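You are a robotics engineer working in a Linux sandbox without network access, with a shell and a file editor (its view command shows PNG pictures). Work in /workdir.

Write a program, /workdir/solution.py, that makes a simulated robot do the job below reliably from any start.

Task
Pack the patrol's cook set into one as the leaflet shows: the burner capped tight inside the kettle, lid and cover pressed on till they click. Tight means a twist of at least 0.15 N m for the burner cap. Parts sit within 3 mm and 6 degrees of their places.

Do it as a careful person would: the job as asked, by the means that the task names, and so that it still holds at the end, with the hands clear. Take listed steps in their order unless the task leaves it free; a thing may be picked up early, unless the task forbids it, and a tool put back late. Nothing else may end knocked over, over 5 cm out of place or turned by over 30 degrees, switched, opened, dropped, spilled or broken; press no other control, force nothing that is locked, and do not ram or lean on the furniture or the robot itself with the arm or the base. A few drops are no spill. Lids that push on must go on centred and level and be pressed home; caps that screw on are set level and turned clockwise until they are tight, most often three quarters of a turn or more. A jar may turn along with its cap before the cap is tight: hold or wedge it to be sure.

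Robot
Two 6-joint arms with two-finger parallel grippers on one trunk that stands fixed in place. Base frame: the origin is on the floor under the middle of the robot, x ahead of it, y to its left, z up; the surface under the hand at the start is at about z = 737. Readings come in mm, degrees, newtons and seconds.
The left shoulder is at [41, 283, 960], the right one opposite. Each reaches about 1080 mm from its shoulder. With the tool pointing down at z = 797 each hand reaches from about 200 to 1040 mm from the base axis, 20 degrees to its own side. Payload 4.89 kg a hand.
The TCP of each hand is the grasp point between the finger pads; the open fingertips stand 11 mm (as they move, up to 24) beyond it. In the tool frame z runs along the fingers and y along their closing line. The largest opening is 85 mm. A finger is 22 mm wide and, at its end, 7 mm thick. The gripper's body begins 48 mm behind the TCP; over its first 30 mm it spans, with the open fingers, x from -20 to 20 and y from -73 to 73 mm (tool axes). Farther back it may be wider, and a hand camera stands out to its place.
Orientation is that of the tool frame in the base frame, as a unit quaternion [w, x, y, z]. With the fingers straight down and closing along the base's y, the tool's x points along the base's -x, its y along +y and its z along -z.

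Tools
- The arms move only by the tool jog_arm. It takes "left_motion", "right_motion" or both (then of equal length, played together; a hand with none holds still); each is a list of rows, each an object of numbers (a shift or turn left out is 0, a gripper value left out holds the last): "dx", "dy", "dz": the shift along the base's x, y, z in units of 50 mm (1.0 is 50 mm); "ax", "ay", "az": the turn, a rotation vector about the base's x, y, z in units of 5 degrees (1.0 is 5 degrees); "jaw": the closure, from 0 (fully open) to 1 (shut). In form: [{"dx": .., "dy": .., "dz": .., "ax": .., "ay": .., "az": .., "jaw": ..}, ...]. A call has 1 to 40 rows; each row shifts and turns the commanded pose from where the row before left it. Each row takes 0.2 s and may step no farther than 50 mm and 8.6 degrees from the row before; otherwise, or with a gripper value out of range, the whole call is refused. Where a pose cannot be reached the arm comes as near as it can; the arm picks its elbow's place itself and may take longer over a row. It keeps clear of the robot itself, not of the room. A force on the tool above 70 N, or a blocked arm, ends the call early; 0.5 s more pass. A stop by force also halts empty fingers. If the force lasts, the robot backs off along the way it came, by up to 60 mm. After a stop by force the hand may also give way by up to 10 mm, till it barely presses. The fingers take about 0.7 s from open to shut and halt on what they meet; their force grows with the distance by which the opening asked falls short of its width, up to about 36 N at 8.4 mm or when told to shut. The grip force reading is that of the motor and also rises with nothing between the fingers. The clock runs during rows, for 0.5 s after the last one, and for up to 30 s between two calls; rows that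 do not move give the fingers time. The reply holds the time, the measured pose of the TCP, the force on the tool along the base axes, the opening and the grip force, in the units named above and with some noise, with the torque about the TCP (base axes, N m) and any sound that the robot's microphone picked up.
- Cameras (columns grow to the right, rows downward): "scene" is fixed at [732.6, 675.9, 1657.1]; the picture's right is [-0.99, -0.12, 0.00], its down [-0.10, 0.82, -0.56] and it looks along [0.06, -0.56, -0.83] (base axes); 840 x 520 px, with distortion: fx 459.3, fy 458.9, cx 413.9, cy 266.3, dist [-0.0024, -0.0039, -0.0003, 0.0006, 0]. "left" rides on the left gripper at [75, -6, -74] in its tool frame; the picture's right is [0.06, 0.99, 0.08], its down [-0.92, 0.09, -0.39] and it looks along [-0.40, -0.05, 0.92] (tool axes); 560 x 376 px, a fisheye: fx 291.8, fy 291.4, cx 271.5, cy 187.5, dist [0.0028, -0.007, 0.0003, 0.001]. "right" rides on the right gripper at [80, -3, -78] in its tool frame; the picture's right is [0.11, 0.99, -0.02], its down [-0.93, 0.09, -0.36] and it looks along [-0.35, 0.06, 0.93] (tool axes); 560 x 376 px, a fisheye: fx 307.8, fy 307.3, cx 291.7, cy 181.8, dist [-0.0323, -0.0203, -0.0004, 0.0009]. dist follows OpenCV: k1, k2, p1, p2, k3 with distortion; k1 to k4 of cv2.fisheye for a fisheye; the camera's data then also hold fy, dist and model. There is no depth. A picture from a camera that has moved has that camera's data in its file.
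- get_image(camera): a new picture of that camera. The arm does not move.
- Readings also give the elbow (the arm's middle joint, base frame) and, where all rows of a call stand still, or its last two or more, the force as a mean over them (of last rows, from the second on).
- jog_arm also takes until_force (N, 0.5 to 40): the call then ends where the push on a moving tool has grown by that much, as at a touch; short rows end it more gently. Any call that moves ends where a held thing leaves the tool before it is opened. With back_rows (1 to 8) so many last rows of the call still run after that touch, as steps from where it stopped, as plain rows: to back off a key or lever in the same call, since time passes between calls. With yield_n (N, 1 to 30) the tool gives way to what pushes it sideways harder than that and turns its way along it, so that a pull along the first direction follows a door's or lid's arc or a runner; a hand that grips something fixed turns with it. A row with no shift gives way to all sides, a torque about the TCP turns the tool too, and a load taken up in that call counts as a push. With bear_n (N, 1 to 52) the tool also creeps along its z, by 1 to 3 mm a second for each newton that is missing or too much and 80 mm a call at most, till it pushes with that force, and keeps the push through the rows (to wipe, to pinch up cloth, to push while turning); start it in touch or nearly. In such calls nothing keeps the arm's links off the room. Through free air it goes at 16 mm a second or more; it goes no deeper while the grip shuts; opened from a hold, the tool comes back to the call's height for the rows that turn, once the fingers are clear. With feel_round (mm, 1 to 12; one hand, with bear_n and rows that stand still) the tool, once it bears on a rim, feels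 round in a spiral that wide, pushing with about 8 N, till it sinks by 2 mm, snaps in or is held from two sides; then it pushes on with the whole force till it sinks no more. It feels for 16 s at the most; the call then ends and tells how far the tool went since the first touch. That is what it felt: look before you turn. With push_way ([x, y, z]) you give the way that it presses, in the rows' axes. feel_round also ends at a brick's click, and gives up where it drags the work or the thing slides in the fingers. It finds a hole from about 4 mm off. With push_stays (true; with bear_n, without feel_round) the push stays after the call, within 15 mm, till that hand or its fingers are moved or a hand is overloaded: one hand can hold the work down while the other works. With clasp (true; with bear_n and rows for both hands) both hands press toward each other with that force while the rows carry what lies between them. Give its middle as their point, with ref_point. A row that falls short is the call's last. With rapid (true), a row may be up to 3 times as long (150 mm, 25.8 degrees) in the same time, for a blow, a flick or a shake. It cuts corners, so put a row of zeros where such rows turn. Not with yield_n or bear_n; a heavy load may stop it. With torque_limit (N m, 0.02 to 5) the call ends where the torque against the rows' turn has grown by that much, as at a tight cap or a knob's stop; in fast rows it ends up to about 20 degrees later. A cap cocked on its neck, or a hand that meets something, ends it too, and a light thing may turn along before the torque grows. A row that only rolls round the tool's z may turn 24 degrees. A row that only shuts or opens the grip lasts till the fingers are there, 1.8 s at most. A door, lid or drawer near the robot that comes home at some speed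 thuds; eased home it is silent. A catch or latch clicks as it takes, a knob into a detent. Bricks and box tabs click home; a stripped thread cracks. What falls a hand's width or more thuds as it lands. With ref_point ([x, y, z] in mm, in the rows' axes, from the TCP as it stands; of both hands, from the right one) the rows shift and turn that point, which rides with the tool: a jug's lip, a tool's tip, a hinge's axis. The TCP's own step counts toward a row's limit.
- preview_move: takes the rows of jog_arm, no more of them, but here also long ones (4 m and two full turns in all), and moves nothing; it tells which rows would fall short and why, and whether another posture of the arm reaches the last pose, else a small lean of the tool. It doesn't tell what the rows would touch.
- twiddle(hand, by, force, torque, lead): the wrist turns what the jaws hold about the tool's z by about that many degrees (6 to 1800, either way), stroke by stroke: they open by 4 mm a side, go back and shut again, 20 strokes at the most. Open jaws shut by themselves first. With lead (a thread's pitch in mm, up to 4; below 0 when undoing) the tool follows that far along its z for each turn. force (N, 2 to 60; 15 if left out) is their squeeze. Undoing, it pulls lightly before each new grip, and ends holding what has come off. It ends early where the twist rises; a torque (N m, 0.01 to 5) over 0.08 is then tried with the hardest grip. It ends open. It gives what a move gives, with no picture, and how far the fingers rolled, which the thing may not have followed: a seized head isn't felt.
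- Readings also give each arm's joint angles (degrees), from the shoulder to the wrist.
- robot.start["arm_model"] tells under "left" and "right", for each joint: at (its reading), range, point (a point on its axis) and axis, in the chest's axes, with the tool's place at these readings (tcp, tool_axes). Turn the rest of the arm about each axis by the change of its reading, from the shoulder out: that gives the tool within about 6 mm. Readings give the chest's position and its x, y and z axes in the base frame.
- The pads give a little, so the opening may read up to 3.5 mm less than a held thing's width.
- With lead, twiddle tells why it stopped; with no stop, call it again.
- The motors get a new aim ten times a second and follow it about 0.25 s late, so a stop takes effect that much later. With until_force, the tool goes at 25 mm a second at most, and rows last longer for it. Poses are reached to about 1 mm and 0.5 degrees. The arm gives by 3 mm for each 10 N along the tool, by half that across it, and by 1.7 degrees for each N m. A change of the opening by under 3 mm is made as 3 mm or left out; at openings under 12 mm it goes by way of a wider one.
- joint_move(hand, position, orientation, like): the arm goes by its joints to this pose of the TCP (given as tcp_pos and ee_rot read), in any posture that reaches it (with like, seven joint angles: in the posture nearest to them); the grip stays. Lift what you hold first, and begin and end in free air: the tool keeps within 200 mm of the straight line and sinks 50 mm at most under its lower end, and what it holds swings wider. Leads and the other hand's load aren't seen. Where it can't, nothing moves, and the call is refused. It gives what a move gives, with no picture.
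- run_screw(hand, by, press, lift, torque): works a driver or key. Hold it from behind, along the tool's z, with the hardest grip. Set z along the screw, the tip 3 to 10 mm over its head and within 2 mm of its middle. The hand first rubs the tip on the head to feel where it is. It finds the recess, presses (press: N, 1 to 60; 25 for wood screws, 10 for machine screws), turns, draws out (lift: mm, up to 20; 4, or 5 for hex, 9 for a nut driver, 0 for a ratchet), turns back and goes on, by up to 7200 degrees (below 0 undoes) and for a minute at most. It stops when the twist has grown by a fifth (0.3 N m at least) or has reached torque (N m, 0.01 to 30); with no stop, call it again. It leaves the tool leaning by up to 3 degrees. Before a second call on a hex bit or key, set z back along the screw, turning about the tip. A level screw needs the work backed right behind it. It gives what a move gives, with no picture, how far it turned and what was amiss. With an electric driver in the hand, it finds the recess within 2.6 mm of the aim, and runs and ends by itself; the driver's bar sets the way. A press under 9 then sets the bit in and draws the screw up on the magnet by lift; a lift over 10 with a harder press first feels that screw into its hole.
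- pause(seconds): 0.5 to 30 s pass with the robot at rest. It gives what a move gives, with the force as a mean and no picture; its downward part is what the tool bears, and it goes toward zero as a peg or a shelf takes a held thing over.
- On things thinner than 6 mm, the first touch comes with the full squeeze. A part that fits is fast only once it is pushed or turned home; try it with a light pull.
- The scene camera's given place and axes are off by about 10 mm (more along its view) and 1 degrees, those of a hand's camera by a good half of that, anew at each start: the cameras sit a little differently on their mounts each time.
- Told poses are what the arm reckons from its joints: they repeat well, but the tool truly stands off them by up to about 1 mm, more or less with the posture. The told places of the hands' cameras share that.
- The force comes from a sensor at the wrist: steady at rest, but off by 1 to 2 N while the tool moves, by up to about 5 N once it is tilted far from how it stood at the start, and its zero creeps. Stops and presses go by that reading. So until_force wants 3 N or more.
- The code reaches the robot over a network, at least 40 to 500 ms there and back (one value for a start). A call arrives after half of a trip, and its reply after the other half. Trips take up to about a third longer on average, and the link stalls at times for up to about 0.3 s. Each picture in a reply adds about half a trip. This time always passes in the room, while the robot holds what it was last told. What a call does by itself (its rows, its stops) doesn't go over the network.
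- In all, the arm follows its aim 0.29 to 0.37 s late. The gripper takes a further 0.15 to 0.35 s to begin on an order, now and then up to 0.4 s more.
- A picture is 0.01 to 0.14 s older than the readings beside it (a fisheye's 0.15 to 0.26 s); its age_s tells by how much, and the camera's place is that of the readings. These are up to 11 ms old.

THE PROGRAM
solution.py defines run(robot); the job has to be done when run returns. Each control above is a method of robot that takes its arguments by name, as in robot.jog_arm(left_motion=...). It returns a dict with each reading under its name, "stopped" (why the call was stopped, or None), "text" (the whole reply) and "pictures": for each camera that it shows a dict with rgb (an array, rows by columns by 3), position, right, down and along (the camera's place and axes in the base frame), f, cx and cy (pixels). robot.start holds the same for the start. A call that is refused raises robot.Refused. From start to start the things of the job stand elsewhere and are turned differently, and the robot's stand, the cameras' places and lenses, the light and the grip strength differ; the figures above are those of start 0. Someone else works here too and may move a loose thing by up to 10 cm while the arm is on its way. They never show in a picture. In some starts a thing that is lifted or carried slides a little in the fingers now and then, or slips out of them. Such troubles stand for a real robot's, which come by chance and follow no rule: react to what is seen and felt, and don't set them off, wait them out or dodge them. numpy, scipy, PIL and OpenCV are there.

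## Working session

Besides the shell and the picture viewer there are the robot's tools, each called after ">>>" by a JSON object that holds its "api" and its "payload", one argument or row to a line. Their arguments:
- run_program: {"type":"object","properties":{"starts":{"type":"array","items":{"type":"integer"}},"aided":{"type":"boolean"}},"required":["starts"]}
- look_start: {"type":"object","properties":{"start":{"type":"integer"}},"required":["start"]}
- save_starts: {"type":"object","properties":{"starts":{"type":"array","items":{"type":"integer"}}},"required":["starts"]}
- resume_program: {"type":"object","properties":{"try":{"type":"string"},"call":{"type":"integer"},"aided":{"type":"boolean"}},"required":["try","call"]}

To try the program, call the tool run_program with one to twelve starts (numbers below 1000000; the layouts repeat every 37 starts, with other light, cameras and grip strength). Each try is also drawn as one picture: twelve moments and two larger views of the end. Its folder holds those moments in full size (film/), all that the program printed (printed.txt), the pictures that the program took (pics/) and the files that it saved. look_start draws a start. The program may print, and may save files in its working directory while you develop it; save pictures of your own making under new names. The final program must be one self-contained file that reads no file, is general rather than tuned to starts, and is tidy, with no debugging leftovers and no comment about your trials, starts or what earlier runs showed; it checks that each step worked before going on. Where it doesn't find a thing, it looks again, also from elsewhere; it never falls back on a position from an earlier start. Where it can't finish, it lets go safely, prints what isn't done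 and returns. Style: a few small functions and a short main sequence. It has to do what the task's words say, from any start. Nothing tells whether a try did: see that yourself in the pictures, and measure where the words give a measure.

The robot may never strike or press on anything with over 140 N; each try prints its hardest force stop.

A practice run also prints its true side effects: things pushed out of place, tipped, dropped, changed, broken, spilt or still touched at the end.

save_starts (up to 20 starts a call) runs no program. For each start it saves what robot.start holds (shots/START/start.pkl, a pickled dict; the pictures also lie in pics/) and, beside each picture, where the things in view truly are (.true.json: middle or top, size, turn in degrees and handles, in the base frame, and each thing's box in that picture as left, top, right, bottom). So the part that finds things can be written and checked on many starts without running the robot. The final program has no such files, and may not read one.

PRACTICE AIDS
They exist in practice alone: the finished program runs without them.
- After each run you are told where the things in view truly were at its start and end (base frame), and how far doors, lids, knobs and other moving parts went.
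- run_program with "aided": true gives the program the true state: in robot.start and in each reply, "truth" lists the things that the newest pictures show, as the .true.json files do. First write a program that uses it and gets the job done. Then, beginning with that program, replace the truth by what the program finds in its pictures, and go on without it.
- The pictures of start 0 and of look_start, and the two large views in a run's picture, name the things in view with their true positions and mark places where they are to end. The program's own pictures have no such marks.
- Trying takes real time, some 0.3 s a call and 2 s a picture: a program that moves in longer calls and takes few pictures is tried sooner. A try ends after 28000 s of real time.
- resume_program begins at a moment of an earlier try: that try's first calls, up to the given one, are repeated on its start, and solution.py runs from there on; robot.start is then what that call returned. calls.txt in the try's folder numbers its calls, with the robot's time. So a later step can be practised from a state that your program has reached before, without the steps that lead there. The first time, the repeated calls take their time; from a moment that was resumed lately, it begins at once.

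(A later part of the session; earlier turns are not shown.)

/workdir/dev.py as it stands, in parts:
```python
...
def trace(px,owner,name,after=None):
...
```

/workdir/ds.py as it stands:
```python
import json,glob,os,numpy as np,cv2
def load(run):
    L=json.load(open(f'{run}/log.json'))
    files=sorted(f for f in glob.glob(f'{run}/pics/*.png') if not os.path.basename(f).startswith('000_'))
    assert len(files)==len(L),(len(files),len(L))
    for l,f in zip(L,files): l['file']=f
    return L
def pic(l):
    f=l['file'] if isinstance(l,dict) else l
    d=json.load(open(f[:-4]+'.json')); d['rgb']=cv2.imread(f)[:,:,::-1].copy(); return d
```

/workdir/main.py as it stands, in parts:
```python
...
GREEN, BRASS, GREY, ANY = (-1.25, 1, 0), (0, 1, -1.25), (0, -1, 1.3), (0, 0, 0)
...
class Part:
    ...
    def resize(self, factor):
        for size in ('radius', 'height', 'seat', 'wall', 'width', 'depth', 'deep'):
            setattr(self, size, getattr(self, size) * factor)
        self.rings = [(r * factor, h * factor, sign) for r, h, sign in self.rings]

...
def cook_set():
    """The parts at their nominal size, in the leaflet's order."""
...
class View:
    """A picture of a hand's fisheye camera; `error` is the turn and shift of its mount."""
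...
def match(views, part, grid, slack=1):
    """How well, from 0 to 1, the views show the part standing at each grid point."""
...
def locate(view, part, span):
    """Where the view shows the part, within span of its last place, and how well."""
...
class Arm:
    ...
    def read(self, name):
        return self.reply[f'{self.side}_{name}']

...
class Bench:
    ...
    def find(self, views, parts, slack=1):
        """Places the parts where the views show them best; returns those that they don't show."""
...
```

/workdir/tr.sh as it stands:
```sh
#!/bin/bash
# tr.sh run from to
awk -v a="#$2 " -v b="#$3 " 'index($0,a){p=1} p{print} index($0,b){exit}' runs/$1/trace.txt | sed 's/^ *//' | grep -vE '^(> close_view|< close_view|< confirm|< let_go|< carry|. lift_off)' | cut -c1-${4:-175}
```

View /workdir/runs/018_start116/film.png

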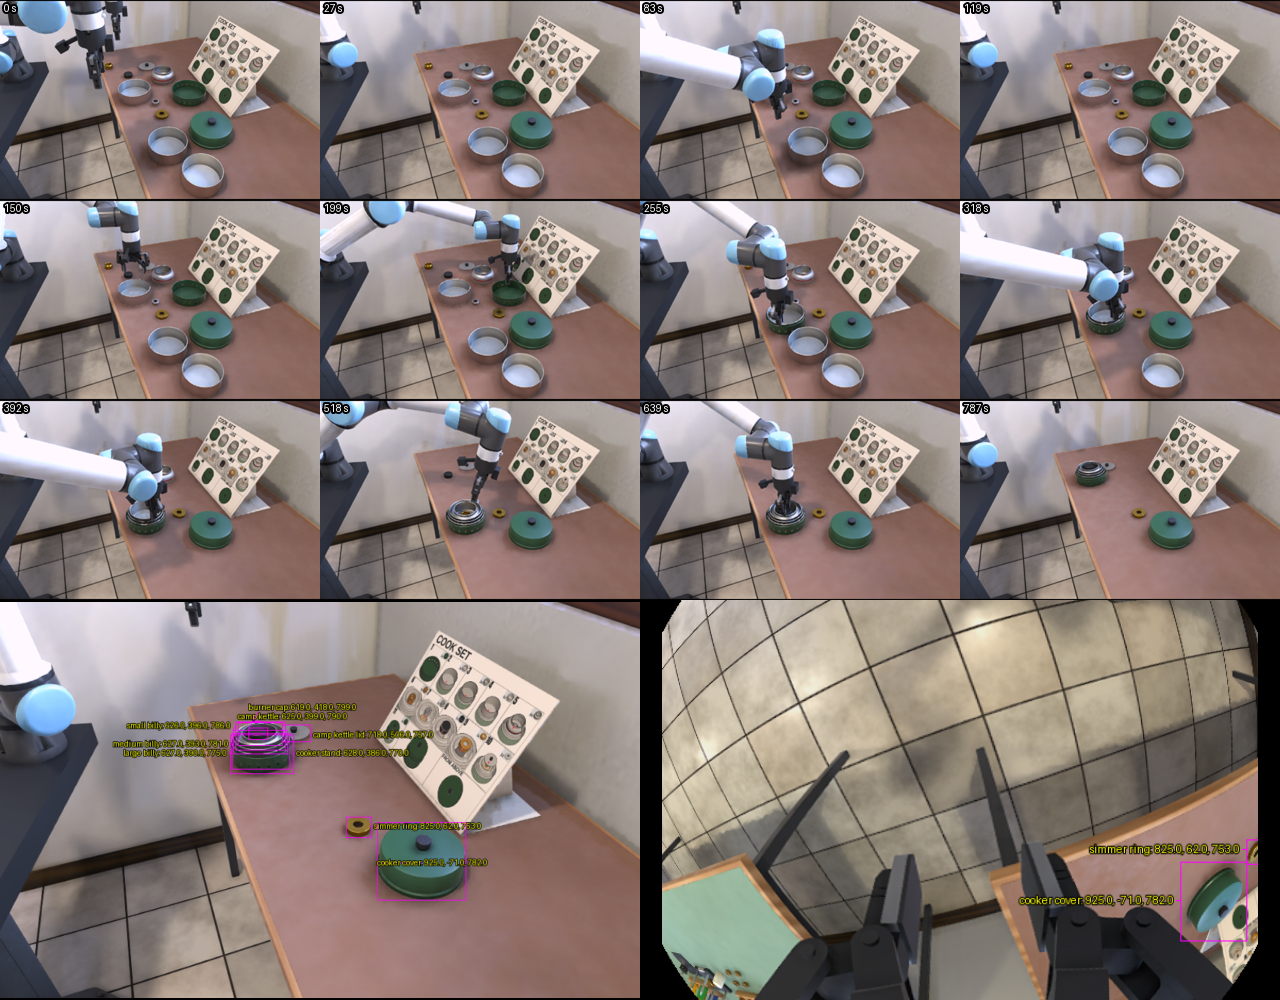

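```bash
cd /workdir && ./tr.sh 018_start116 178 186; echo ...; ./tr.sh 018_start116 205 274; grep -E 'touch_table|< calib' runs/018_start116/trace.txt
```

```text
#178 415.7s L 22 [251.3, -631.2, -158.5, 2.9, 15.2, -21.4] [85.0]  -> [731.6, 7.3, 888.0] F [-0.3, 0.7, -0.4] Tz 0.02 gap 85.2  
#179 picture 63 left
> locate(<small billy [682.9, 32.8, 757.8]>, 8)
< locate [[683.57, 32.4],0.65] ERR [0.6, -0.6] tilt 0 z [757.0, 815.0]
> confirm(left, <kettle [792.3, 363.5, 746.6]>)
#180 419.8s L 14 [114.4, 356.0, -26.1, 0.0, 0.4, 27.4] [85.0]  -> [845.5, 363.9, 862.2] F [-0.4, -0.1, 0.6] Tz 0.01 gap 85.2  
#181 picture 64 left
> locate(<kettle [792.3, 363.5, 746.6]>, 8)
< locate [[792.82, 364.14],0.73] ERR [-0.2, 0.1] tilt 0 z [746.0, 804.0]
> transfer(Grasp(left,<kettle [792.8, 364.1, 746.6]>,7.73,0,1,0), [683.57, 32.4, 761.48], 0)
> grip(Grasp(left,<kettle [792.8, 364.1, 746.6]>,7.73,0,1,0))
#182 423.6s L 7 [-57.4, 43.3, -27.4, 1.7, -15.9, 0.1] [15.9]  -> [788.4, 406.9, 834.5] F [0.6, -0.4, 0.1] Tz 0.01 gap 16.0  
#183 picture 65 left
> locate(<kettle [792.8, 364.1, 746.6]>, 12)
< locate [[792.57, 364.23],0.59] ERR [-0.4, 0.2] tilt 0 z [746.0, 804.0]
#184 426.2s L 6 [-0.0, 0.2, -14.7, -0.1, -0.1, 0.1]  {'until_force': 3.5} -> [788.5, 406.7, 824.3] F [0.3, -0.6, 0.4] Tz 0.01 gap 16.0 STOP stopped in row 6 (left hand): the f
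<! grip Trouble the fingers met something
<! transfer Trouble the fingers met something
PRINT kettle: the fingers met something; trying again
> let_go(left, 22)
#185 428.4s L 4 [0, 0, 0, 0, 0, 0] [20.5]  -> [788.5, 406.7, 824.3] F [0.4, -0.7, -0.2] Tz 0.01 gap 20.0  
#186 430.9s L 8 [0.0, 0.0, 22.0, 0.0, 0.0, 0.0]   -> [788.7, 406.7, 846.4] F [0.5, -0.8, -1.3] Tz -0.01 gap 20.0  
...
#205 picture 71 left
> locate(<kettle [683.5, 32.6, 761.5]>, 8)
< locate [[683.0, 33.4],0.77] ERR [-0.0, 0.4] tilt 0 z [761.0, 819.0]
< persist  
< pack  STACK large[0.7, -0.0] medium[0.7, -0.1] small[0.9, -0.1] kettle[0.4, 0.7]
TRUE  large[2.0, -1.0] medium[1.0, 0.0] small[1.0, 1.0] kettle[1.0, 1.0]
> centre(<kettle [683.0, 33.4, 761.5]>, <stand [682.6, 32.7, 746.6]>)
> persist(<kettle [683.0, 33.4, 761.5]>)
> choose_grasp(<kettle [683.0, 33.4, 761.5]>, 7.73, 0)
< choose_grasp Grasp(left,<kettle [683.0, 33.4, 761.5]>,7.73,0,1,0) 
> confirm(left, <stand [682.6, 32.7, 746.6]>)
#206 476.4s L 5 [0.8, -0.7, 33.2, -0.5, -1.2, 0.0] [85.0]  -> [733.0, 7.6, 909.6] F [-0.1, -0.4, -0.2] Tz -0.02 gap 85.2  
#207 picture 72 left
> locate(<stand [682.6, 32.7, 746.6]>, 8)
< locate [[682.83, 32.55],0.70] ERR [0.8, 0.5] tilt 0 z [746.0, 793.0]
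> confirm(left, <kettle [683.2, 33.2, 761.5]>)
#208 478.6s L 5 [-1.4, 1.4, -33.0, 0.4, 1.1, 0.1] [85.0]  -> [731.4, 9.0, 876.6] F [-0.4, 0.0, 0.5] Tz -0.01 gap 85.2  
#209 picture 73 left
> locate(<kettle [683.2, 33.2, 761.5]>, 8)
< locate [[682.96, 33.43],0.77] ERR [-0.0, 0.4] tilt 0 z [761.0, 819.0]
< persist  
< centre  STACK large[0.7, -0.0] medium[0.7, -0.1] small[0.9, -0.1] kettle[0.1, 0.9]
TRUE  large[2.0, -1.0] medium[1.0, 0.0] small[1.0, 1.0] kettle[1.0, 1.0]
> pack(<burner [500.7, 526.3, 746.6]>)
> persist(<burner [500.7, 526.3, 746.6]>)
> choose_grasp(<burner [500.7, 526.3, 746.6]>, 6.76, 0)
< choose_grasp Grasp(left,<burner [500.7, 526.3, 746.6]>,6.76,0,-1,0) 
> confirm(left, <kettle [683.0, 33.4, 761.5]>)
#210 480.9s L 5 [-0.4, 0.3, 0.1, 0.1, -0.0, 0.0] [85.0]  -> [731.3, 9.0, 876.6] F [-0.3, -0.2, 0.4] Tz -0.01 gap 85.2  
#211 picture 74 left
> locate(<kettle [683.0, 33.4, 761.5]>, 8)
< locate [[682.94, 33.4],0.76] ERR [-0.1, 0.4] tilt 0 z [761.0, 819.0]
> confirm(left, <burner [500.7, 526.3, 746.6]>)
#212 486.0s L 19 [-165.6, 549.5, -21.0, 1.0, -12.3, 52.0] [85.0]  -> [565.6, 558.1, 855.7] F [-0.2, -0.5, 0.6] Tz 0.0 gap 85.2  
#213 picture 75 left
> locate(<burner [500.7, 526.3, 746.6]>, 8)
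< locate [[500.94, 527.27],0.54] ERR [-0.1, 0.3] tilt 0 z [746.0, 770.0]
> transfer(Grasp(left,<burner [500.9, 527.3, 746.6]>,6.76,0,-1,0), [682.94, 33.4, 765.2], 0)
> grip(Grasp(left,<burner [500.9, 527.3, 746.6]>,6.76,0,-1,0))
#214 489.1s L 7 [-64.4, -31.4, -56.1, 1.6, -2.8, 0.1] [52.6]  -> [501.7, 527.2, 799.1] F [0.4, -0.5, 0.4] Tz 0.01 gap 53.2  
#215 picture 76 left
> locate(<burner [500.9, 527.3, 746.6]>, 12)
< locate [[500.87, 527.12],0.52] ERR [-0.1, 0.1] tilt 0 z [746.0, 770.0]
#216 491.6s L 6 [-0.2, 0.0, -13.6, 0.0, -0.0, 0.0]  {'until_force': 3.5} -> [501.8, 527.3, 786.1] F [0.1, -0.4, 0.6] Tz 0.0 gap 53.2  
#217 493.9s L 4 [0, 0, 0, 0, 0, 0] [0.0]  -> [501.8, 527.3, 786.3] F [0.5, -0.1, 0.5] Tz 0.0 gap 39.6  
> seen_slide(Grasp(left,<burner [500.9, 527.3, 746.6]>,6.76,0,-1,0))
#218 picture 77 left
< seen_slide [0.01, 0.17, 0.86, -0.07, -1.38] true [501.0, 527.0, 758.0] tilt 0 z [746.0, 770.0]
< grip [0.01, 0.17, 0.86, -0.07, -1.38] 
> carry(Grasp(left,<burner [500.9, 527.3, 746.6]>,6.76,0,-1,0), [682.94, 33.4, 765.2])
#219 502.0s L 34 [181.8, -493.9, 37.6, 0.0, -0.1, -52.1]   -> [683.7, 32.8, 823.0] F [0.8, -0.1, 0.6] Tz 0.01 gap 39.6  
> lower(Grasp(left,<burner [500.9, 527.3, 746.6]>,6.76,0,-1,0), [682.94, 33.4, 765.2], [0.01, 0.17, 0.86, -0.07, -1.38], 0)
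> seen_slide(Grasp(left,<burner [500.9, 527.3, 746.6]>,6.76,0,-1,0))
#220 picture 78 left
< seen_slide [0.5, 0.01, 0.14, 0.21, -1.03] true [683.0, 33.0, 795.0] tilt 0 z [783.0, 807.0]
#221 503.9s L 3 [-0.2, 0.2, 0.0, 0.0, 0.0, -0.0]   -> [683.7, 32.8, 823.0] F [0.7, -0.2, 0.5] Tz 0.01 gap 39.6  
#222 506.8s L 10 [-0.2, 0.2, -23.8, 0.0, 0.0, -0.0]  {'until_force': 3.5} -> [684.3, 32.5, 804.5] F [0.6, -0.4, 1.2] Tz 0.0 gap 39.6 STOP stopped in row 10 (left hand): the fo
< lower  
> let_go(left, 9.76)
#223 508.8s L 4 [0, 0, 0, 0, 0, 0] [44.1]  -> [684.3, 32.5, 804.5] F [0.5, -0.4, 0.3] Tz 0.01 gap 43.9  
#224 510.7s L 5 [0.0, 0.0, 9.8, 0.0, 0.0, 0.0]   -> [683.6, 32.7, 814.2] F [0.1, -0.5, -0.4] Tz -0.02 gap 43.9  
#225 513.0s L 4 [0, 0, 0, 0, 0, 0] [40.0]  -> [683.6, 32.7, 814.2] F [0.5, -0.5, -0.2] Tz -0.02 gap 40.0  
< transfer  
> confirm(left, <burner [682.9, 33.4, 765.2]>)
#226 515.1s L 6 [62.2, -29.1, 39.6, 1.8, 4.6, -0.2] [85.0]  -> [745.9, 3.7, 853.9] F [-0.1, -0.4, -0.3] Tz 0.0 gap 85.2  
#227 picture 79 left
> locate(<burner [682.9, 33.4, 765.2]>, 8)
< locate [[683.69, 32.84],0.52] ERR [-0.3, -0.2] tilt 0 z [765.0, 789.0]
< persist  
< pack  STACK large[0.7, -0.0] medium[0.7, -0.1] small[0.9, -0.1] kettle[0.1, 0.9] burner[0.9, 0.3]
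TRUE  large[2.0, -1.0] medium[1.0, 0.0] small[1.0, 1.0] kettle[1.0, 1.0] burner[2.0, 1.0]
> centre(<burner [683.7, 32.8, 765.2]>, <stand [682.8, 32.5, 746.6]>)
> persist(<burner [683.7, 32.8, 765.2]>)
> choose_grasp(<burner [683.7, 32.8, 765.2]>, 6.76, 0)
< choose_grasp Grasp(left,<burner [683.7, 32.8, 765.2]>,6.76,0,-1,0) 
> confirm(left, <stand [682.8, 32.5, 746.6]>)
#228 517.6s L 6 [-13.8, 4.4, 56.1, 3.6, 9.2, 0.0] [85.0]  -> [731.5, 8.1, 910.5] F [0.6, 0.0, -0.1] Tz 0.0 gap 85.2  
#229 picture 80 left
> locate(<stand [682.8, 32.5, 746.6]>, 8)
< locate [[682.75, 32.61],0.72] ERR [0.7, 0.6] tilt 0 z [746.0, 793.0]
> confirm(left, <burner [683.6, 32.9, 765.2]>)
#230 520.1s L 6 [14.8, -5.1, -56.2, -3.6, -9.3, 0.0] [85.0]  -> [747.1, 3.1, 853.7] F [0.4, -0.2, 0.0] Tz 0.0 gap 85.2  
#231 picture 81 left
> locate(<burner [683.6, 32.9, 765.2]>, 8)
< locate [[683.8, 33.07],0.51] ERR [-0.2, 0.1] tilt 0 z [765.0, 789.0]
< persist  
< centre  STACK large[0.7, -0.0] medium[0.7, -0.1] small[0.9, -0.1] kettle[0.1, 0.9] burner[1.0, 0.5]
TRUE  large[2.0, -1.0] medium[1.0, 0.0] small[1.0, 1.0] kettle[1.0, 1.0] burner[2.0, 1.0]
> pack(<flame ring [732.9, 150.7, 746.6]>)
> persist(<flame ring [732.9, 150.7, 746.6]>)
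> choose_grasp(<flame ring [732.9, 150.7, 746.6]>, 6.28, 0)
< choose_grasp Grasp(left,<flame ring [732.9, 150.7, 746.6]>,6.28,50,-1,0) 
> confirm(left, <burner [683.8, 33.1, 765.2]>)
#232 522.6s L 5 [0.2, 0.1, 0.0, -0.0, 0.0, 0.0] [85.0]  -> [747.0, 3.1, 853.8] F [0.5, -0.3, 0.2] Tz 0.0 gap 85.2  
#233 picture 82 left
> locate(<burner [683.8, 33.1, 765.2]>, 8)
< locate [[683.8, 32.97],0.53] ERR [-0.2, -0.0] tilt 0 z [765.0, 789.0]
> confirm(left, <flame ring [732.9, 150.7, 746.6]>)
#234 525.5s L 8 [59.4, 128.1, 5.7, -1.3, -4.3, 10.1] [85.0]  -> [806.6, 131.2, 859.9] F [0.0, -0.4, 0.8] Tz 0.0 gap 85.2  
#235 picture 83 left
> locate(<flame ring [732.9, 150.7, 746.6]>, 8)
< locate [[733.05, 150.93],0.81] ERR [0.0, 0.9] tilt 0 z [746.0, 763.0]
> transfer(Grasp(left,<flame ring [733.0, 150.9, 746.6]>,6.28,50,-1,0), [683.8, 32.97, 780.13], 0)
> grip(Grasp(left,<flame ring [733.0, 150.9, 746.6]>,6.28,50,-1,0))
#236 529.7s L 12 [-73.5, 19.8, -66.4, 0.1, -0.3, 50.1] [43.1]  -> [733.0, 150.7, 793.4] F [0.3, -0.4, 0.7] Tz 0.0 gap 43.6  
#237 picture 84 left
> locate(<flame ring [733.0, 150.9, 746.6]>, 12)
< locate [[733.15, 150.86],0.81] ERR [0.2, 0.9] tilt 0 z [746.0, 763.0]
#238 532.2s L 6 [0.0, 0.1, -13.3, 0.0, 0.0, 0.0]  {'until_force': 3.5} -> [732.8, 150.6, 780.2] F [0.4, -0.9, 1.1] Tz 0.01 gap 43.6  
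#239 534.5s L 4 [0, 0, 0, 0, 0, 0] [0.0]  -> [732.8, 150.6, 780.4] F [0.5, -0.6, 1.0] Tz 0.01 gap 31.2  
> seen_slide(Grasp(left,<flame ring [733.0, 150.9, 746.6]>,6.28,50,-1,0))
#240 picture 85 left
< seen_slide [-0.48, -0.14, 0.92, -0.0, -0.16] true [733.0, 150.0, 755.0] tilt 0 z [746.0, 763.0]
< grip [-0.48, -0.14, 0.92, -0.0, -0.16] 
> carry(Grasp(left,<flame ring [733.0, 150.9, 746.6]>,6.28,50,-1,0), [683.8, 32.97, 780.13])
#241 538.9s L 15 [-49.2, -117.9, 52.5, 0.0, 0.0, -10.1]   -> [683.7, 33.3, 832.6] F [0.0, -0.4, 0.5] Tz 0.0 gap 31.2  
> lower(Grasp(left,<flame ring [733.0, 150.9, 746.6]>,6.28,50,-1,0), [683.8, 32.97, 780.13], [-0.48, -0.14, 0.92, -0.0, -0.16], 0)
> seen_slide(Grasp(left,<flame ring [733.0, 150.9, 746.6]>,6.28,50,-1,0))
#242 picture 86 left
< seen_slide [-0.11, 0.07, 0.3, -0.2, -0.45] true [684.0, 33.0, 807.0] tilt 0 z [799.0, 816.0]
#243 540.7s L 3 [0.0, -0.1, 0.0, 0.1, -0.1, 0.0]   -> [683.7, 33.1, 832.7] F [0.2, 0.0, 0.0] Tz 0.0 gap 31.2  
#244 543.5s L 10 [0.0, -0.0, -24.0, -0.0, -0.0, 0.0]  {'until_force': 3.5} -> [683.8, 33.1, 813.7] F [0.3, -0.7, 1.2] Tz 0.01 gap 31.2 STOP stopped in row 10 (left hand): the 
< lower  
> let_go(left, 9.28)
#245 545.8s L 4 [0, 0, 0, 0, 0, 0] [35.7]  -> [683.7, 33.1, 813.7] F [0.1, -0.6, 0.4] Tz 0.01 gap 36.0  
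#246 547.7s L 5 [0.0, 0.0, 9.3, 0.0, 0.0, 0.0]   -> [683.7, 33.0, 822.7] F [-0.1, -0.4, 0.0] Tz -0.01 gap 36.0  
#247 549.4s L 4 [0, 0, 0, 0, 0, 0] [36.0]  -> [683.7, 33.0, 822.6] F [-0.2, -0.6, 0.1] Tz -0.01 gap 36.0  
< transfer  
> confirm(left, <flame ring [683.8, 33.0, 780.1]>)
#248 552.5s L 11 [66.2, -31.2, 33.6, -0.4, 2.5, -50.0] [85.0]  -> [750.3, 2.0, 857.0] F [-0.4, -1.0, 0.2] Tz -0.01 gap 85.2  
#249 picture 87 left
> locate(<flame ring [683.8, 33.0, 780.1]>, 8)
< locate [[683.85, 33.52],0.77] ERR [-0.1, 0.5] tilt 0 z [780.0, 796.0]
< persist  
< pack  STACK large[0.7, -0.0] medium[0.7, -0.1] small[0.9, -0.1] kettle[0.1, 0.9] burner[1.1, 0.4] flame[1.1, 0.9]
TRUE  large[2.0, -1.0] medium[1.0, 0.0] small[1.0, 0.0] kettle[1.0, 1.0] burner[2.0, 1.0] flame[2.0, 1.0]
> pack(<cap [611.4, 414.5, 746.6]>)
> persist(<cap [611.4, 414.5, 746.6]>)
> choose_grasp(<cap [611.4, 414.5, 746.6]>, 7.73, 0)
< choose_grasp Grasp(left,<cap [611.4, 414.5, 746.6]>,7.73,0,-1,0) 
> confirm(left, <burner [683.8, 33.0, 765.2]>)
#250 554.8s L 5 [-2.8, 1.0, -2.8, 0.9, 2.0, 0.0] [85.0]  -> [747.3, 2.2, 854.2] F [0.0, -0.4, -0.2] Tz -0.01 gap 85.2  
#251 picture 88 left
> locate(<burner [683.8, 33.0, 765.2]>, 8)
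< locate [[680.56, 32.82],0.45] ERR [-3.4, -0.2] tilt 0 z [765.0, 789.0]
> confirm(left, <cap [611.4, 414.5, 746.6]>)
#252 559.1s L 15 [-64.0, 423.9, 2.4, -0.1, -1.9, 34.8] [85.0]  -> [683.7, 426.0, 856.2] F [0.7, -0.3, 0.3] Tz -0.01 gap 85.2  
#253 picture 89 left
> locate(<cap [611.4, 414.5, 746.6]>, 8)
< locate [[611.47, 415.39],0.42] ERR [-0.5, 0.4] tilt 0 z [746.0, 765.0]
> transfer(Grasp(left,<cap [611.5, 415.4, 746.6]>,7.73,0,-1,0), [680.56, 32.82, 785.15], 0)
> grip(Grasp(left,<cap [611.5, 415.4, 746.6]>,7.73,0,-1,0))
#254 562.2s L 7 [-71.9, -11.1, -62.9, 0.7, -2.8, 0.0] [59.1]  -> [611.9, 414.8, 793.6] F [0.2, -0.2, -0.3] Tz 0.0 gap 59.1  
#255 picture 90 left
> locate(<cap [611.5, 415.4, 746.6]>, 12)
< locate [[611.47, 415.44],0.38] ERR [-0.5, 0.4] tilt 0 z [746.0, 765.0]
#256 564.7s L 6 [-0.1, 0.1, -14.8, 0.0, 0.0, -0.0]  {'until_force': 3.5} -> [612.1, 415.0, 779.0] F [0.4, -0.8, 0.9] Tz 0.0 gap 59.1  
#257 567.0s L 4 [0, 0, 0, 0, 0, 0] [0.0]  -> [612.1, 415.0, 779.1] F [0.2, -0.9, 0.5] Tz 0.0 gap 46.0  
> seen_slide(Grasp(left,<cap [611.5, 415.4, 746.6]>,7.73,0,-1,0))
#258 picture 91 left
< seen_slide [1.08, -0.12, -0.58, 0.06, 0.06] true [612.0, 415.0, 756.0] tilt 0 z [746.0, 765.0]
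< grip [1.08, -0.12, -0.58, 0.06, 0.06] 
> carry(Grasp(left,<cap [611.5, 415.4, 746.6]>,7.73,0,-1,0), [680.56, 32.82, 785.15])
#259 573.6s L 27 [68.9, -382.5, 57.5, 0.0, 0.0, -35.0]   -> [679.9, 33.4, 836.0] F [0.6, -0.3, 0.5] Tz 0.0 gap 46.0  
> lower(Grasp(left,<cap [611.5, 415.4, 746.6]>,7.73,0,-1,0), [680.56, 32.82, 785.15], [1.08, -0.12, -0.58, 0.06, 0.06], 0)
> seen_slide(Grasp(left,<cap [611.5, 415.4, 746.6]>,7.73,0,-1,0))
#260 picture 92 left
< seen_slide [0.29, 0.26, -0.48, -0.02, -0.58] true [680.0, 33.0, 813.0] tilt 0 z [803.0, 823.0]
#261 575.5s L 3 [0.2, -0.1, 0.0, 0.0, -0.0, -0.0]   -> [679.9, 33.4, 836.2] F [0.6, -0.5, 0.7] Tz 0.0 gap 46.0  
#262 578.0s L 10 [0.2, -0.1, -24.0, 0.0, -0.0, -0.0]  {'until_force': 3.5} -> [680.7, 33.4, 821.6] F [0.2, -0.7, 1.3] Tz 0.0 gap 46.0 STOP stopped in row 9 (left hand): the fo
#263 579.5s L 3 [0.0, 0.0, 5.0, 0.0, 0.0, 0.0]   -> [680.3, 33.3, 826.2] F [0.7, -0.9, 0.9] Tz -0.02 gap 46.0  
#264 581.0s L 3 [1.2, -0.6, 0.0, 0.1, -0.0, -0.1]   -> [681.7, 33.3, 826.5] F [0.5, -0.8, 0.3] Tz -0.01 gap 46.0  
#265 582.7s L 6 [0.0, -0.1, -14.3, 0.0, -0.0, -0.0]  {'until_force': 3.5} -> [681.5, 32.4, 821.7] F [0.1, -0.8, 1.0] Tz -0.01 gap 46.0 STOP stopped in row 5 (left hand): the f
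#266 584.2s L 3 [0.0, 0.0, 5.0, 0.0, 0.0, 0.0]   -> [681.7, 32.4, 826.5] F [0.0, -0.8, -0.3] Tz -0.01 gap 46.0  
#267 585.8s L 3 [-0.4, 1.5, 0.0, 0.1, -0.0, -0.1]   -> [680.8, 34.3, 826.7] F [0.6, -0.9, 0.2] Tz 0.0 gap 46.0  
#268 587.4s L 6 [0.1, -0.1, -14.5, 0.0, -0.0, -0.0]  {'until_force': 3.5} -> [680.9, 34.2, 821.4] F [-0.3, -1.4, 1.5] Tz 0.01 gap 46.0 STOP stopped in row 4 (left hand): the f
#269 588.9s L 3 [0.0, 0.0, 5.0, 0.0, 0.0, 0.0]   -> [681.0, 34.3, 826.6] F [0.4, -0.3, -0.4] Tz -0.01 gap 46.0  
#270 590.4s L 3 [-1.0, -0.4, 0.0, 0.1, -0.0, -0.1]   -> [680.2, 33.4, 826.5] F [0.5, -0.7, -0.1] Tz 0.0 gap 46.0  
#271 592.0s L 6 [-0.1, 0.1, -14.3, -0.1, -0.0, -0.0]  {'until_force': 3.5} -> [680.2, 33.4, 821.6] F [0.1, -0.9, 1.3] Tz 0.0 gap 46.0 STOP stopped in row 4 (left hand): the fo
#272 593.6s L 3 [0.0, 0.0, 5.0, 0.0, 0.0, 0.0]   -> [680.3, 33.3, 826.8] F [-0.2, -1.1, 0.0] Tz 0.0 gap 46.0  
#273 595.1s L 3 [-0.9, -0.6, 0.0, -0.5, 0.1, -0.1]   -> [679.2, 32.5, 826.6] F [0.3, -0.9, 0.1] Tz -0.02 gap 46.0  
#274 596.7s L 6 [0.0, 0.1, -14.4, 0.0, -0.0, 0.1]  {'until_force': 3.5} -> [679.4, 32.6, 821.6] F [-0.1, -1.7, 1.3] Tz 0.0 gap 46.0 STOP stopped in row 4 (left hand): the forc
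  < calibrate  z 744.3 scale 0.9606 cam [[-0.07, -0.42, 0.78, 2.36, 2.87, 5.41], [0.03, -0.16, 0.01, -2.06, -2.16, -1.17]]
  > touch_table(right)
  < touch_table 746.60 
  > touch_table(left)
  < touch_table 746.60 
  < calibrate  z 746.6 scale 0.9663 cam [[0.11, -0.46, 0.78, 5.2, 1.33, 6.09], [0.18, -0.25, -0.03, 0.56, -3.95, -0.61]]
```

```bash
cd /workdir && cat > summ.py <<'E'
import sys,re,glob,numpy as np,collections
E=collections.defaultdict(list)
for d in sorted(sum((glob.glob(f'runs/{a}*') for a in sys.argv[1:]),[])):
    T=open(d+'/trace.txt').read().split('\n'); print('==',d, 'nudges',[re.search(r'<([a-z]+)',l)[1] for l in T if '> nudge' in l],'reloc',[re.search(r'<([a-z]+)',l)[1] for l in T if '> relocate' in l])
    tr=[l for l in T if 'TRUE' in l]; st=[l for l in T if 'STACK' in l]
    for l in (st[-1:]+tr[-2:-1]): print('   ',re.sub(r'\.0\b','',l.strip()).replace(', ',','))
    taps=[];inl=False
    for i,l in enumerate(T):
        if '> lower' in l: n=re.search(r'<([a-z]+)',l)[1]; c=0; inl=True
        if inl and 'until_force' in l: c+=1
        if re.search('<!? lower',l): inl=False; taps+=[(n,c)]*(c>1)
        m=re.search(r'< locate \[.*\],(-?[\d.]+)\] ERR (\[.*?\]) tilt \d+ z \[([\d.]+)',l)
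        if m:
            n=re.search(r'<([a-z]+).*, ([\d.]+)\]>, (\d+)',T[i-1]); e=np.hypot(*eval(m[2]))
            z=float(re.findall(r'calibrate  z ([\d.]+)','\n'.join(T[:i]))[-1])
            if e<12: E[n[1],'in' if float(n[2])>z+1 else 'out','hover' if n[3]=='12' else 'view'].append((e,float(m[1]),d[-3:]))
    scr='\n'.join(T); scr=scr[scr.find('> screw_tight'):scr.find('< screw_tight')]
    print('    taps',taps,'screw',re.findall(r'< lay_fingers_on (\S+)',scr),[(a,b or None) for a,b in re.findall(r"torque_limit': ([\d.]+)\}.*?gap \S+ (?:STOP stopped in row (\d+))?",scr)])
    print('    heard',[(re.search(r'#\d+',l)[0],l.split('HEARD ')[1],re.search(r'F \[.*?, .*?, (.*?)\]',l)[1]) for l in T if 'HEARD' in l])
    for l in T:
        if 'PRINT' in l: print('    ',l.strip()[6:130])
for k in sorted(E):
    e=np.array([x[:2] for x in E[k]]); print(' '.join(k).ljust(20),len(e),'rms %.2f max %.1f (%s) score min %.2f (%s) med %.2f'%(np.sqrt((e[:,0]**2).mean()),e[:,0].max(),E[k][e[:,0].argmax()][2],e[:,1].min(),E[k][e[:,1].argmin()][2],np.median(e[:,1])))
E
python3 summ.py 018
cat > t_burn.py <<'E'
import collections,sys,re
from ds import *
from main import *
np.set_printoptions(precision=2,suppress=True,linewidth=200)
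for d in sorted(glob.glob('runs/018*')):
    out=[]
    for l in load(d):
        if not l['ctx'] or not re.match(r'close_view\(\w+, <burner',l['ctx'][-1]): continue
        c=l['cal']
        if c['feet']['burner'][2]<c['z']+1: continue
        v=View(pic(l),np.array(c['err'])); im=v.image
        v.image=np.dstack([im[...,2]-im[...,1]]*3)
        p=cook_set()[5]; p.rings=[(24.1,18.8,1)]; p.tint=ANY; p.resize(c['scale']); p.foot=np.r_[l['truth']['burner']['centre'][:2],c['z']+p.seat]
        x,s=locate(v,p,8); out.append(np.round([*(x-p.foot[:2]),s],2).tolist())
    print(d,out)
E
python3 t_burn.py
```

```text
== runs/018_start113 nudges ['medium', 'kettle', 'kettle', 'kettle', 'lid'] reloc ['stand', 'flame']
    < pack  STACK large[-0.2,-0.1] medium[0.8,-0.3] small[1.5,0.6] kettle[1.2,-0.7] burner[0.3,-1.4] flame[-0.1,-1] cap[1.4,-2.4] simmer[1.8,-2.9] lid[0.5,0.2] cover[0.2,0.2]
    TRUE  large[0,0] medium[1,0] small[4,0] kettle[1,0] burner[0,-1] flame[1,-1] cap[0,-1] simmer[1,0] lid[1,0]
    taps [] screw ['1.06', '-0.44', '-1.84', '-3.14'] [('0.07', None), ('0.07', None), ('0.07', '27'), ('0.21', '4')]
    heard [('#386', 'snap', '17.6'), ('#428', 'snap', '13.0')]
     burner: stopped in row 4 (right hand): the held thing left the tool; the commanded pose is now the measured one; trying agai
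== runs/018_start114 nudges ['small', 'kettle', 'burner', 'kettle', 'kettle', 'cap', 'lid'] reloc ['stand']
    < pack  STACK large[-0.4,-1.1] medium[1,0.2] small[0.2,0.4] kettle[-0.3,1] burner[-1.2,1.1] flame[-1.1,1.2] cap[0.7,0.8] simmer[0.8,0.4] lid[0.9,0.2] cover[-0,-0.7]
    TRUE  large[-1,-1] medium[2,0] small[1,-2] kettle[0,0] burner[2,0] flame[2,0] cap[2,0] simmer[2,-1] lid[0,0]
    taps [] screw ['1.87', '0.07', '-1.53', '-2.53'] [('0.07', None), ('0.07', None), ('0.07', '26'), ('0.21', '7')]
    heard [('#426', 'snap', '17.8'), ('#473', 'snap', '40.2')]
     large billy: it has moved; trying again
     large billy: the large billy was not where it had been; trying again
== runs/018_start115 nudges ['kettle', 'burner', 'cap'] reloc ['stand']
    < pack  STACK large[0,0.3] medium[-0.3,0.7] small[0.9,-0.2] kettle[0.3,0.5] burner[-2.6,-0.5] flame[-1.6,0.2] cap[1.1,-0.5] simmer[0.7,-1.4] lid[0.4,-0.7] cover[0.1,0.6]
    TRUE  large[0,1] medium[0,1] small[1,1] kettle[0,0] burner[0,-1] flame[-1,-2] cap[0,-1] simmer[0,-1] lid[0,0]
    taps [('cap', 3)] screw ['0.69', '-1.01', '-2.41'] [('0.07', None), ('0.07', '35'), ('0.21', '4')]
    heard [('#259', 'thud', '0.2'), ('#426', 'snap', '1.1'), ('#449', 'thud', '-0.1'), ('#513', 'snap', '43.4')]
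     medium billy: it has moved; trying again
     medium billy: the medium billy was not where it had been; trying again
     flame ring: stopped in row 13 (left hand): the held thing left the tool; the commanded pose is now the measured one; trying 
     flame ring: the flame ring was not where it had been; trying again
     cover: stopped in row 19 (right hand): the held thing left the tool; the commanded pose is now the measured one; trying agai
     cover: the cover was not where it had been; trying again
== runs/018_start116 nudges ['medium', 'small'] reloc ['simmer', 'stand']
    < pack  STACK large[0.7,-0] medium[0.7,-0.1] small[0.9,-0.1] kettle[0.1,0.9] burner[1.1,0.4] flame[1.1,0.9]
    TRUE  large[2,-1] medium[1,0] small[1,1] kettle[1,1] burner[2,1]
    taps [('cap', 15)] screw [] []
    heard []
     kettle: the fingers met something; trying again
     cap: stopped in row 26 (left hand): the force on the tool passed its limit at 87 N (the readings are from after the stop); t
     Stopped: not found upright on the table: cap. Not packed: cap, simmer ring, lid, cover.
burner in hover      2 rms 0.91 max 1.2 (114) score min 0.55 (115) med 0.57
burner in view       20 rms 1.14 max 3.4 (116) score min 0.43 (114) med 0.52
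burner out hover     5 rms 0.97 max 1.4 (114) score min 0.52 (113) med 0.53
burner out view      5 rms 0.76 max 1.1 (114) score min 0.51 (113) med 0.52
cap in hover         2 rms 0.42 max 0.5 (115) score min 0.41 (115) med 0.41
cap in view          19 rms 0.70 max 1.1 (113) score min 0.33 (114) med 0.39
cap out hover        4 rms 0.84 max 1.2 (113) score min 0.30 (113) med 0.39
cap out view         4 rms 0.50 max 0.6 (116) score min 0.42 (116) med 0.46
cover in view        3 rms 0.73 max 1.0 (113) score min 0.61 (115) med 0.62
cover out hover      4 rms 0.45 max 0.8 (114) score min 0.48 (113) med 0.53
cover out view       4 rms 0.43 max 0.6 (115) score min 0.58 (114) med 0.59
flame in view        4 rms 0.65 max 0.9 (114) score min 0.72 (113) med 0.76
flame out hover      6 rms 0.94 max 1.3 (113) score min 0.62 (113) med 0.80
flame out view       6 rms 0.66 max 0.9 (114) score min 0.78 (113) med 0.81
kettle in hover      7 rms 0.68 max 1.2 (113) score min 0.60 (114) med 0.63
kettle in view       26 rms 0.77 max 1.1 (113) score min 0.74 (113) med 0.77
kettle out hover     5 rms 0.64 max 0.9 (114) score min 0.56 (113) med 0.59
kettle out view      5 rms 0.31 max 0.4 (113) score min 0.70 (116) med 0.76
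large in view        8 rms 0.81 max 1.2 (114) score min 0.60 (113) med 0.64
large out hover      4 rms 0.72 max 1.1 (114) score min 0.47 (116) med 0.50
large out view       5 rms 0.97 max 1.4 (114) score min 0.62 (114) med 0.64
lid in hover         2 rms 0.65 max 0.9 (114) score min 0.56 (113) med 0.57
lid in view          8 rms 1.04 max 1.6 (114) score min 0.79 (113) med 0.81
lid out hover        3 rms 0.66 max 0.7 (114) score min 0.60 (113) med 0.60
lid out view         3 rms 0.64 max 0.8 (115) score min 0.80 (113) med 0.82
medium in hover      2 rms 0.64 max 0.8 (113) score min 0.51 (116) med 0.53
medium in view       10 rms 0.95 max 1.5 (113) score min 0.64 (113) med 0.66
medium out hover     4 rms 0.72 max 1.0 (113) score min 0.48 (115) med 0.50
medium out view      5 rms 0.83 max 1.2 (116) score min 0.65 (113) med 0.68
simmer in view       3 rms 0.54 max 0.8 (115) score min 0.76 (114) med 0.76
simmer out hover     4 rms 0.88 max 1.3 (114) score min 0.73 (113) med 0.76
simmer out view      4 rms 0.82 max 1.2 (113) score min 0.78 (114) med 0.78
small in hover       2 rms 0.50 max 0.7 (116) score min 0.52 (116) med 0.54
small in view        15 rms 0.77 max 1.4 (114) score min 0.55 (113) med 0.63
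small out hover      4 rms 0.65 max 0.9 (116) score min 0.48 (116) med 0.50
small out view       4 rms 0.74 max 1.2 (115) score min 0.53 (113) med 0.60
stand out hover      4 rms 1.05 max 1.4 (113) score min 0.46 (115) med 0.47
stand out view       71 rms 0.95 max 1.6 (115) score min 0.50 (114) med 0.68
runs/018_start113 [[0.39, 0.65, 0.81], [0.02, 0.72, 0.8], [-0.63, 0.59, 0.78], [-0.61, 0.54, 0.78]]
runs/018_start114 [[-0.29, 0.82, 0.81], [-0.16, 1.05, 0.81], [0.13, 0.6, 0.81], [0.12, 0.47, 0.8], [0.15, -0.37, 0.8]]
runs/018_start115 [[0.01, 0.57, 0.79], [0.27, 0.4, 0.8], [0.16, 0.46, 0.8], [-0.06, 0.39, 0.8], [-0.03, 0.23, 0.8], [0.06, 0.31, 0.8], [0.41, -0.02, 0.79]]
runs/018_start116 [[-0.35, -0.24, 0.81], [-0.27, -0.0, 0.82], [-0.28, -0.08, 0.82], [-0.33, -0.09, 0.81], [-7.19, -3.19, 0.0]]
```

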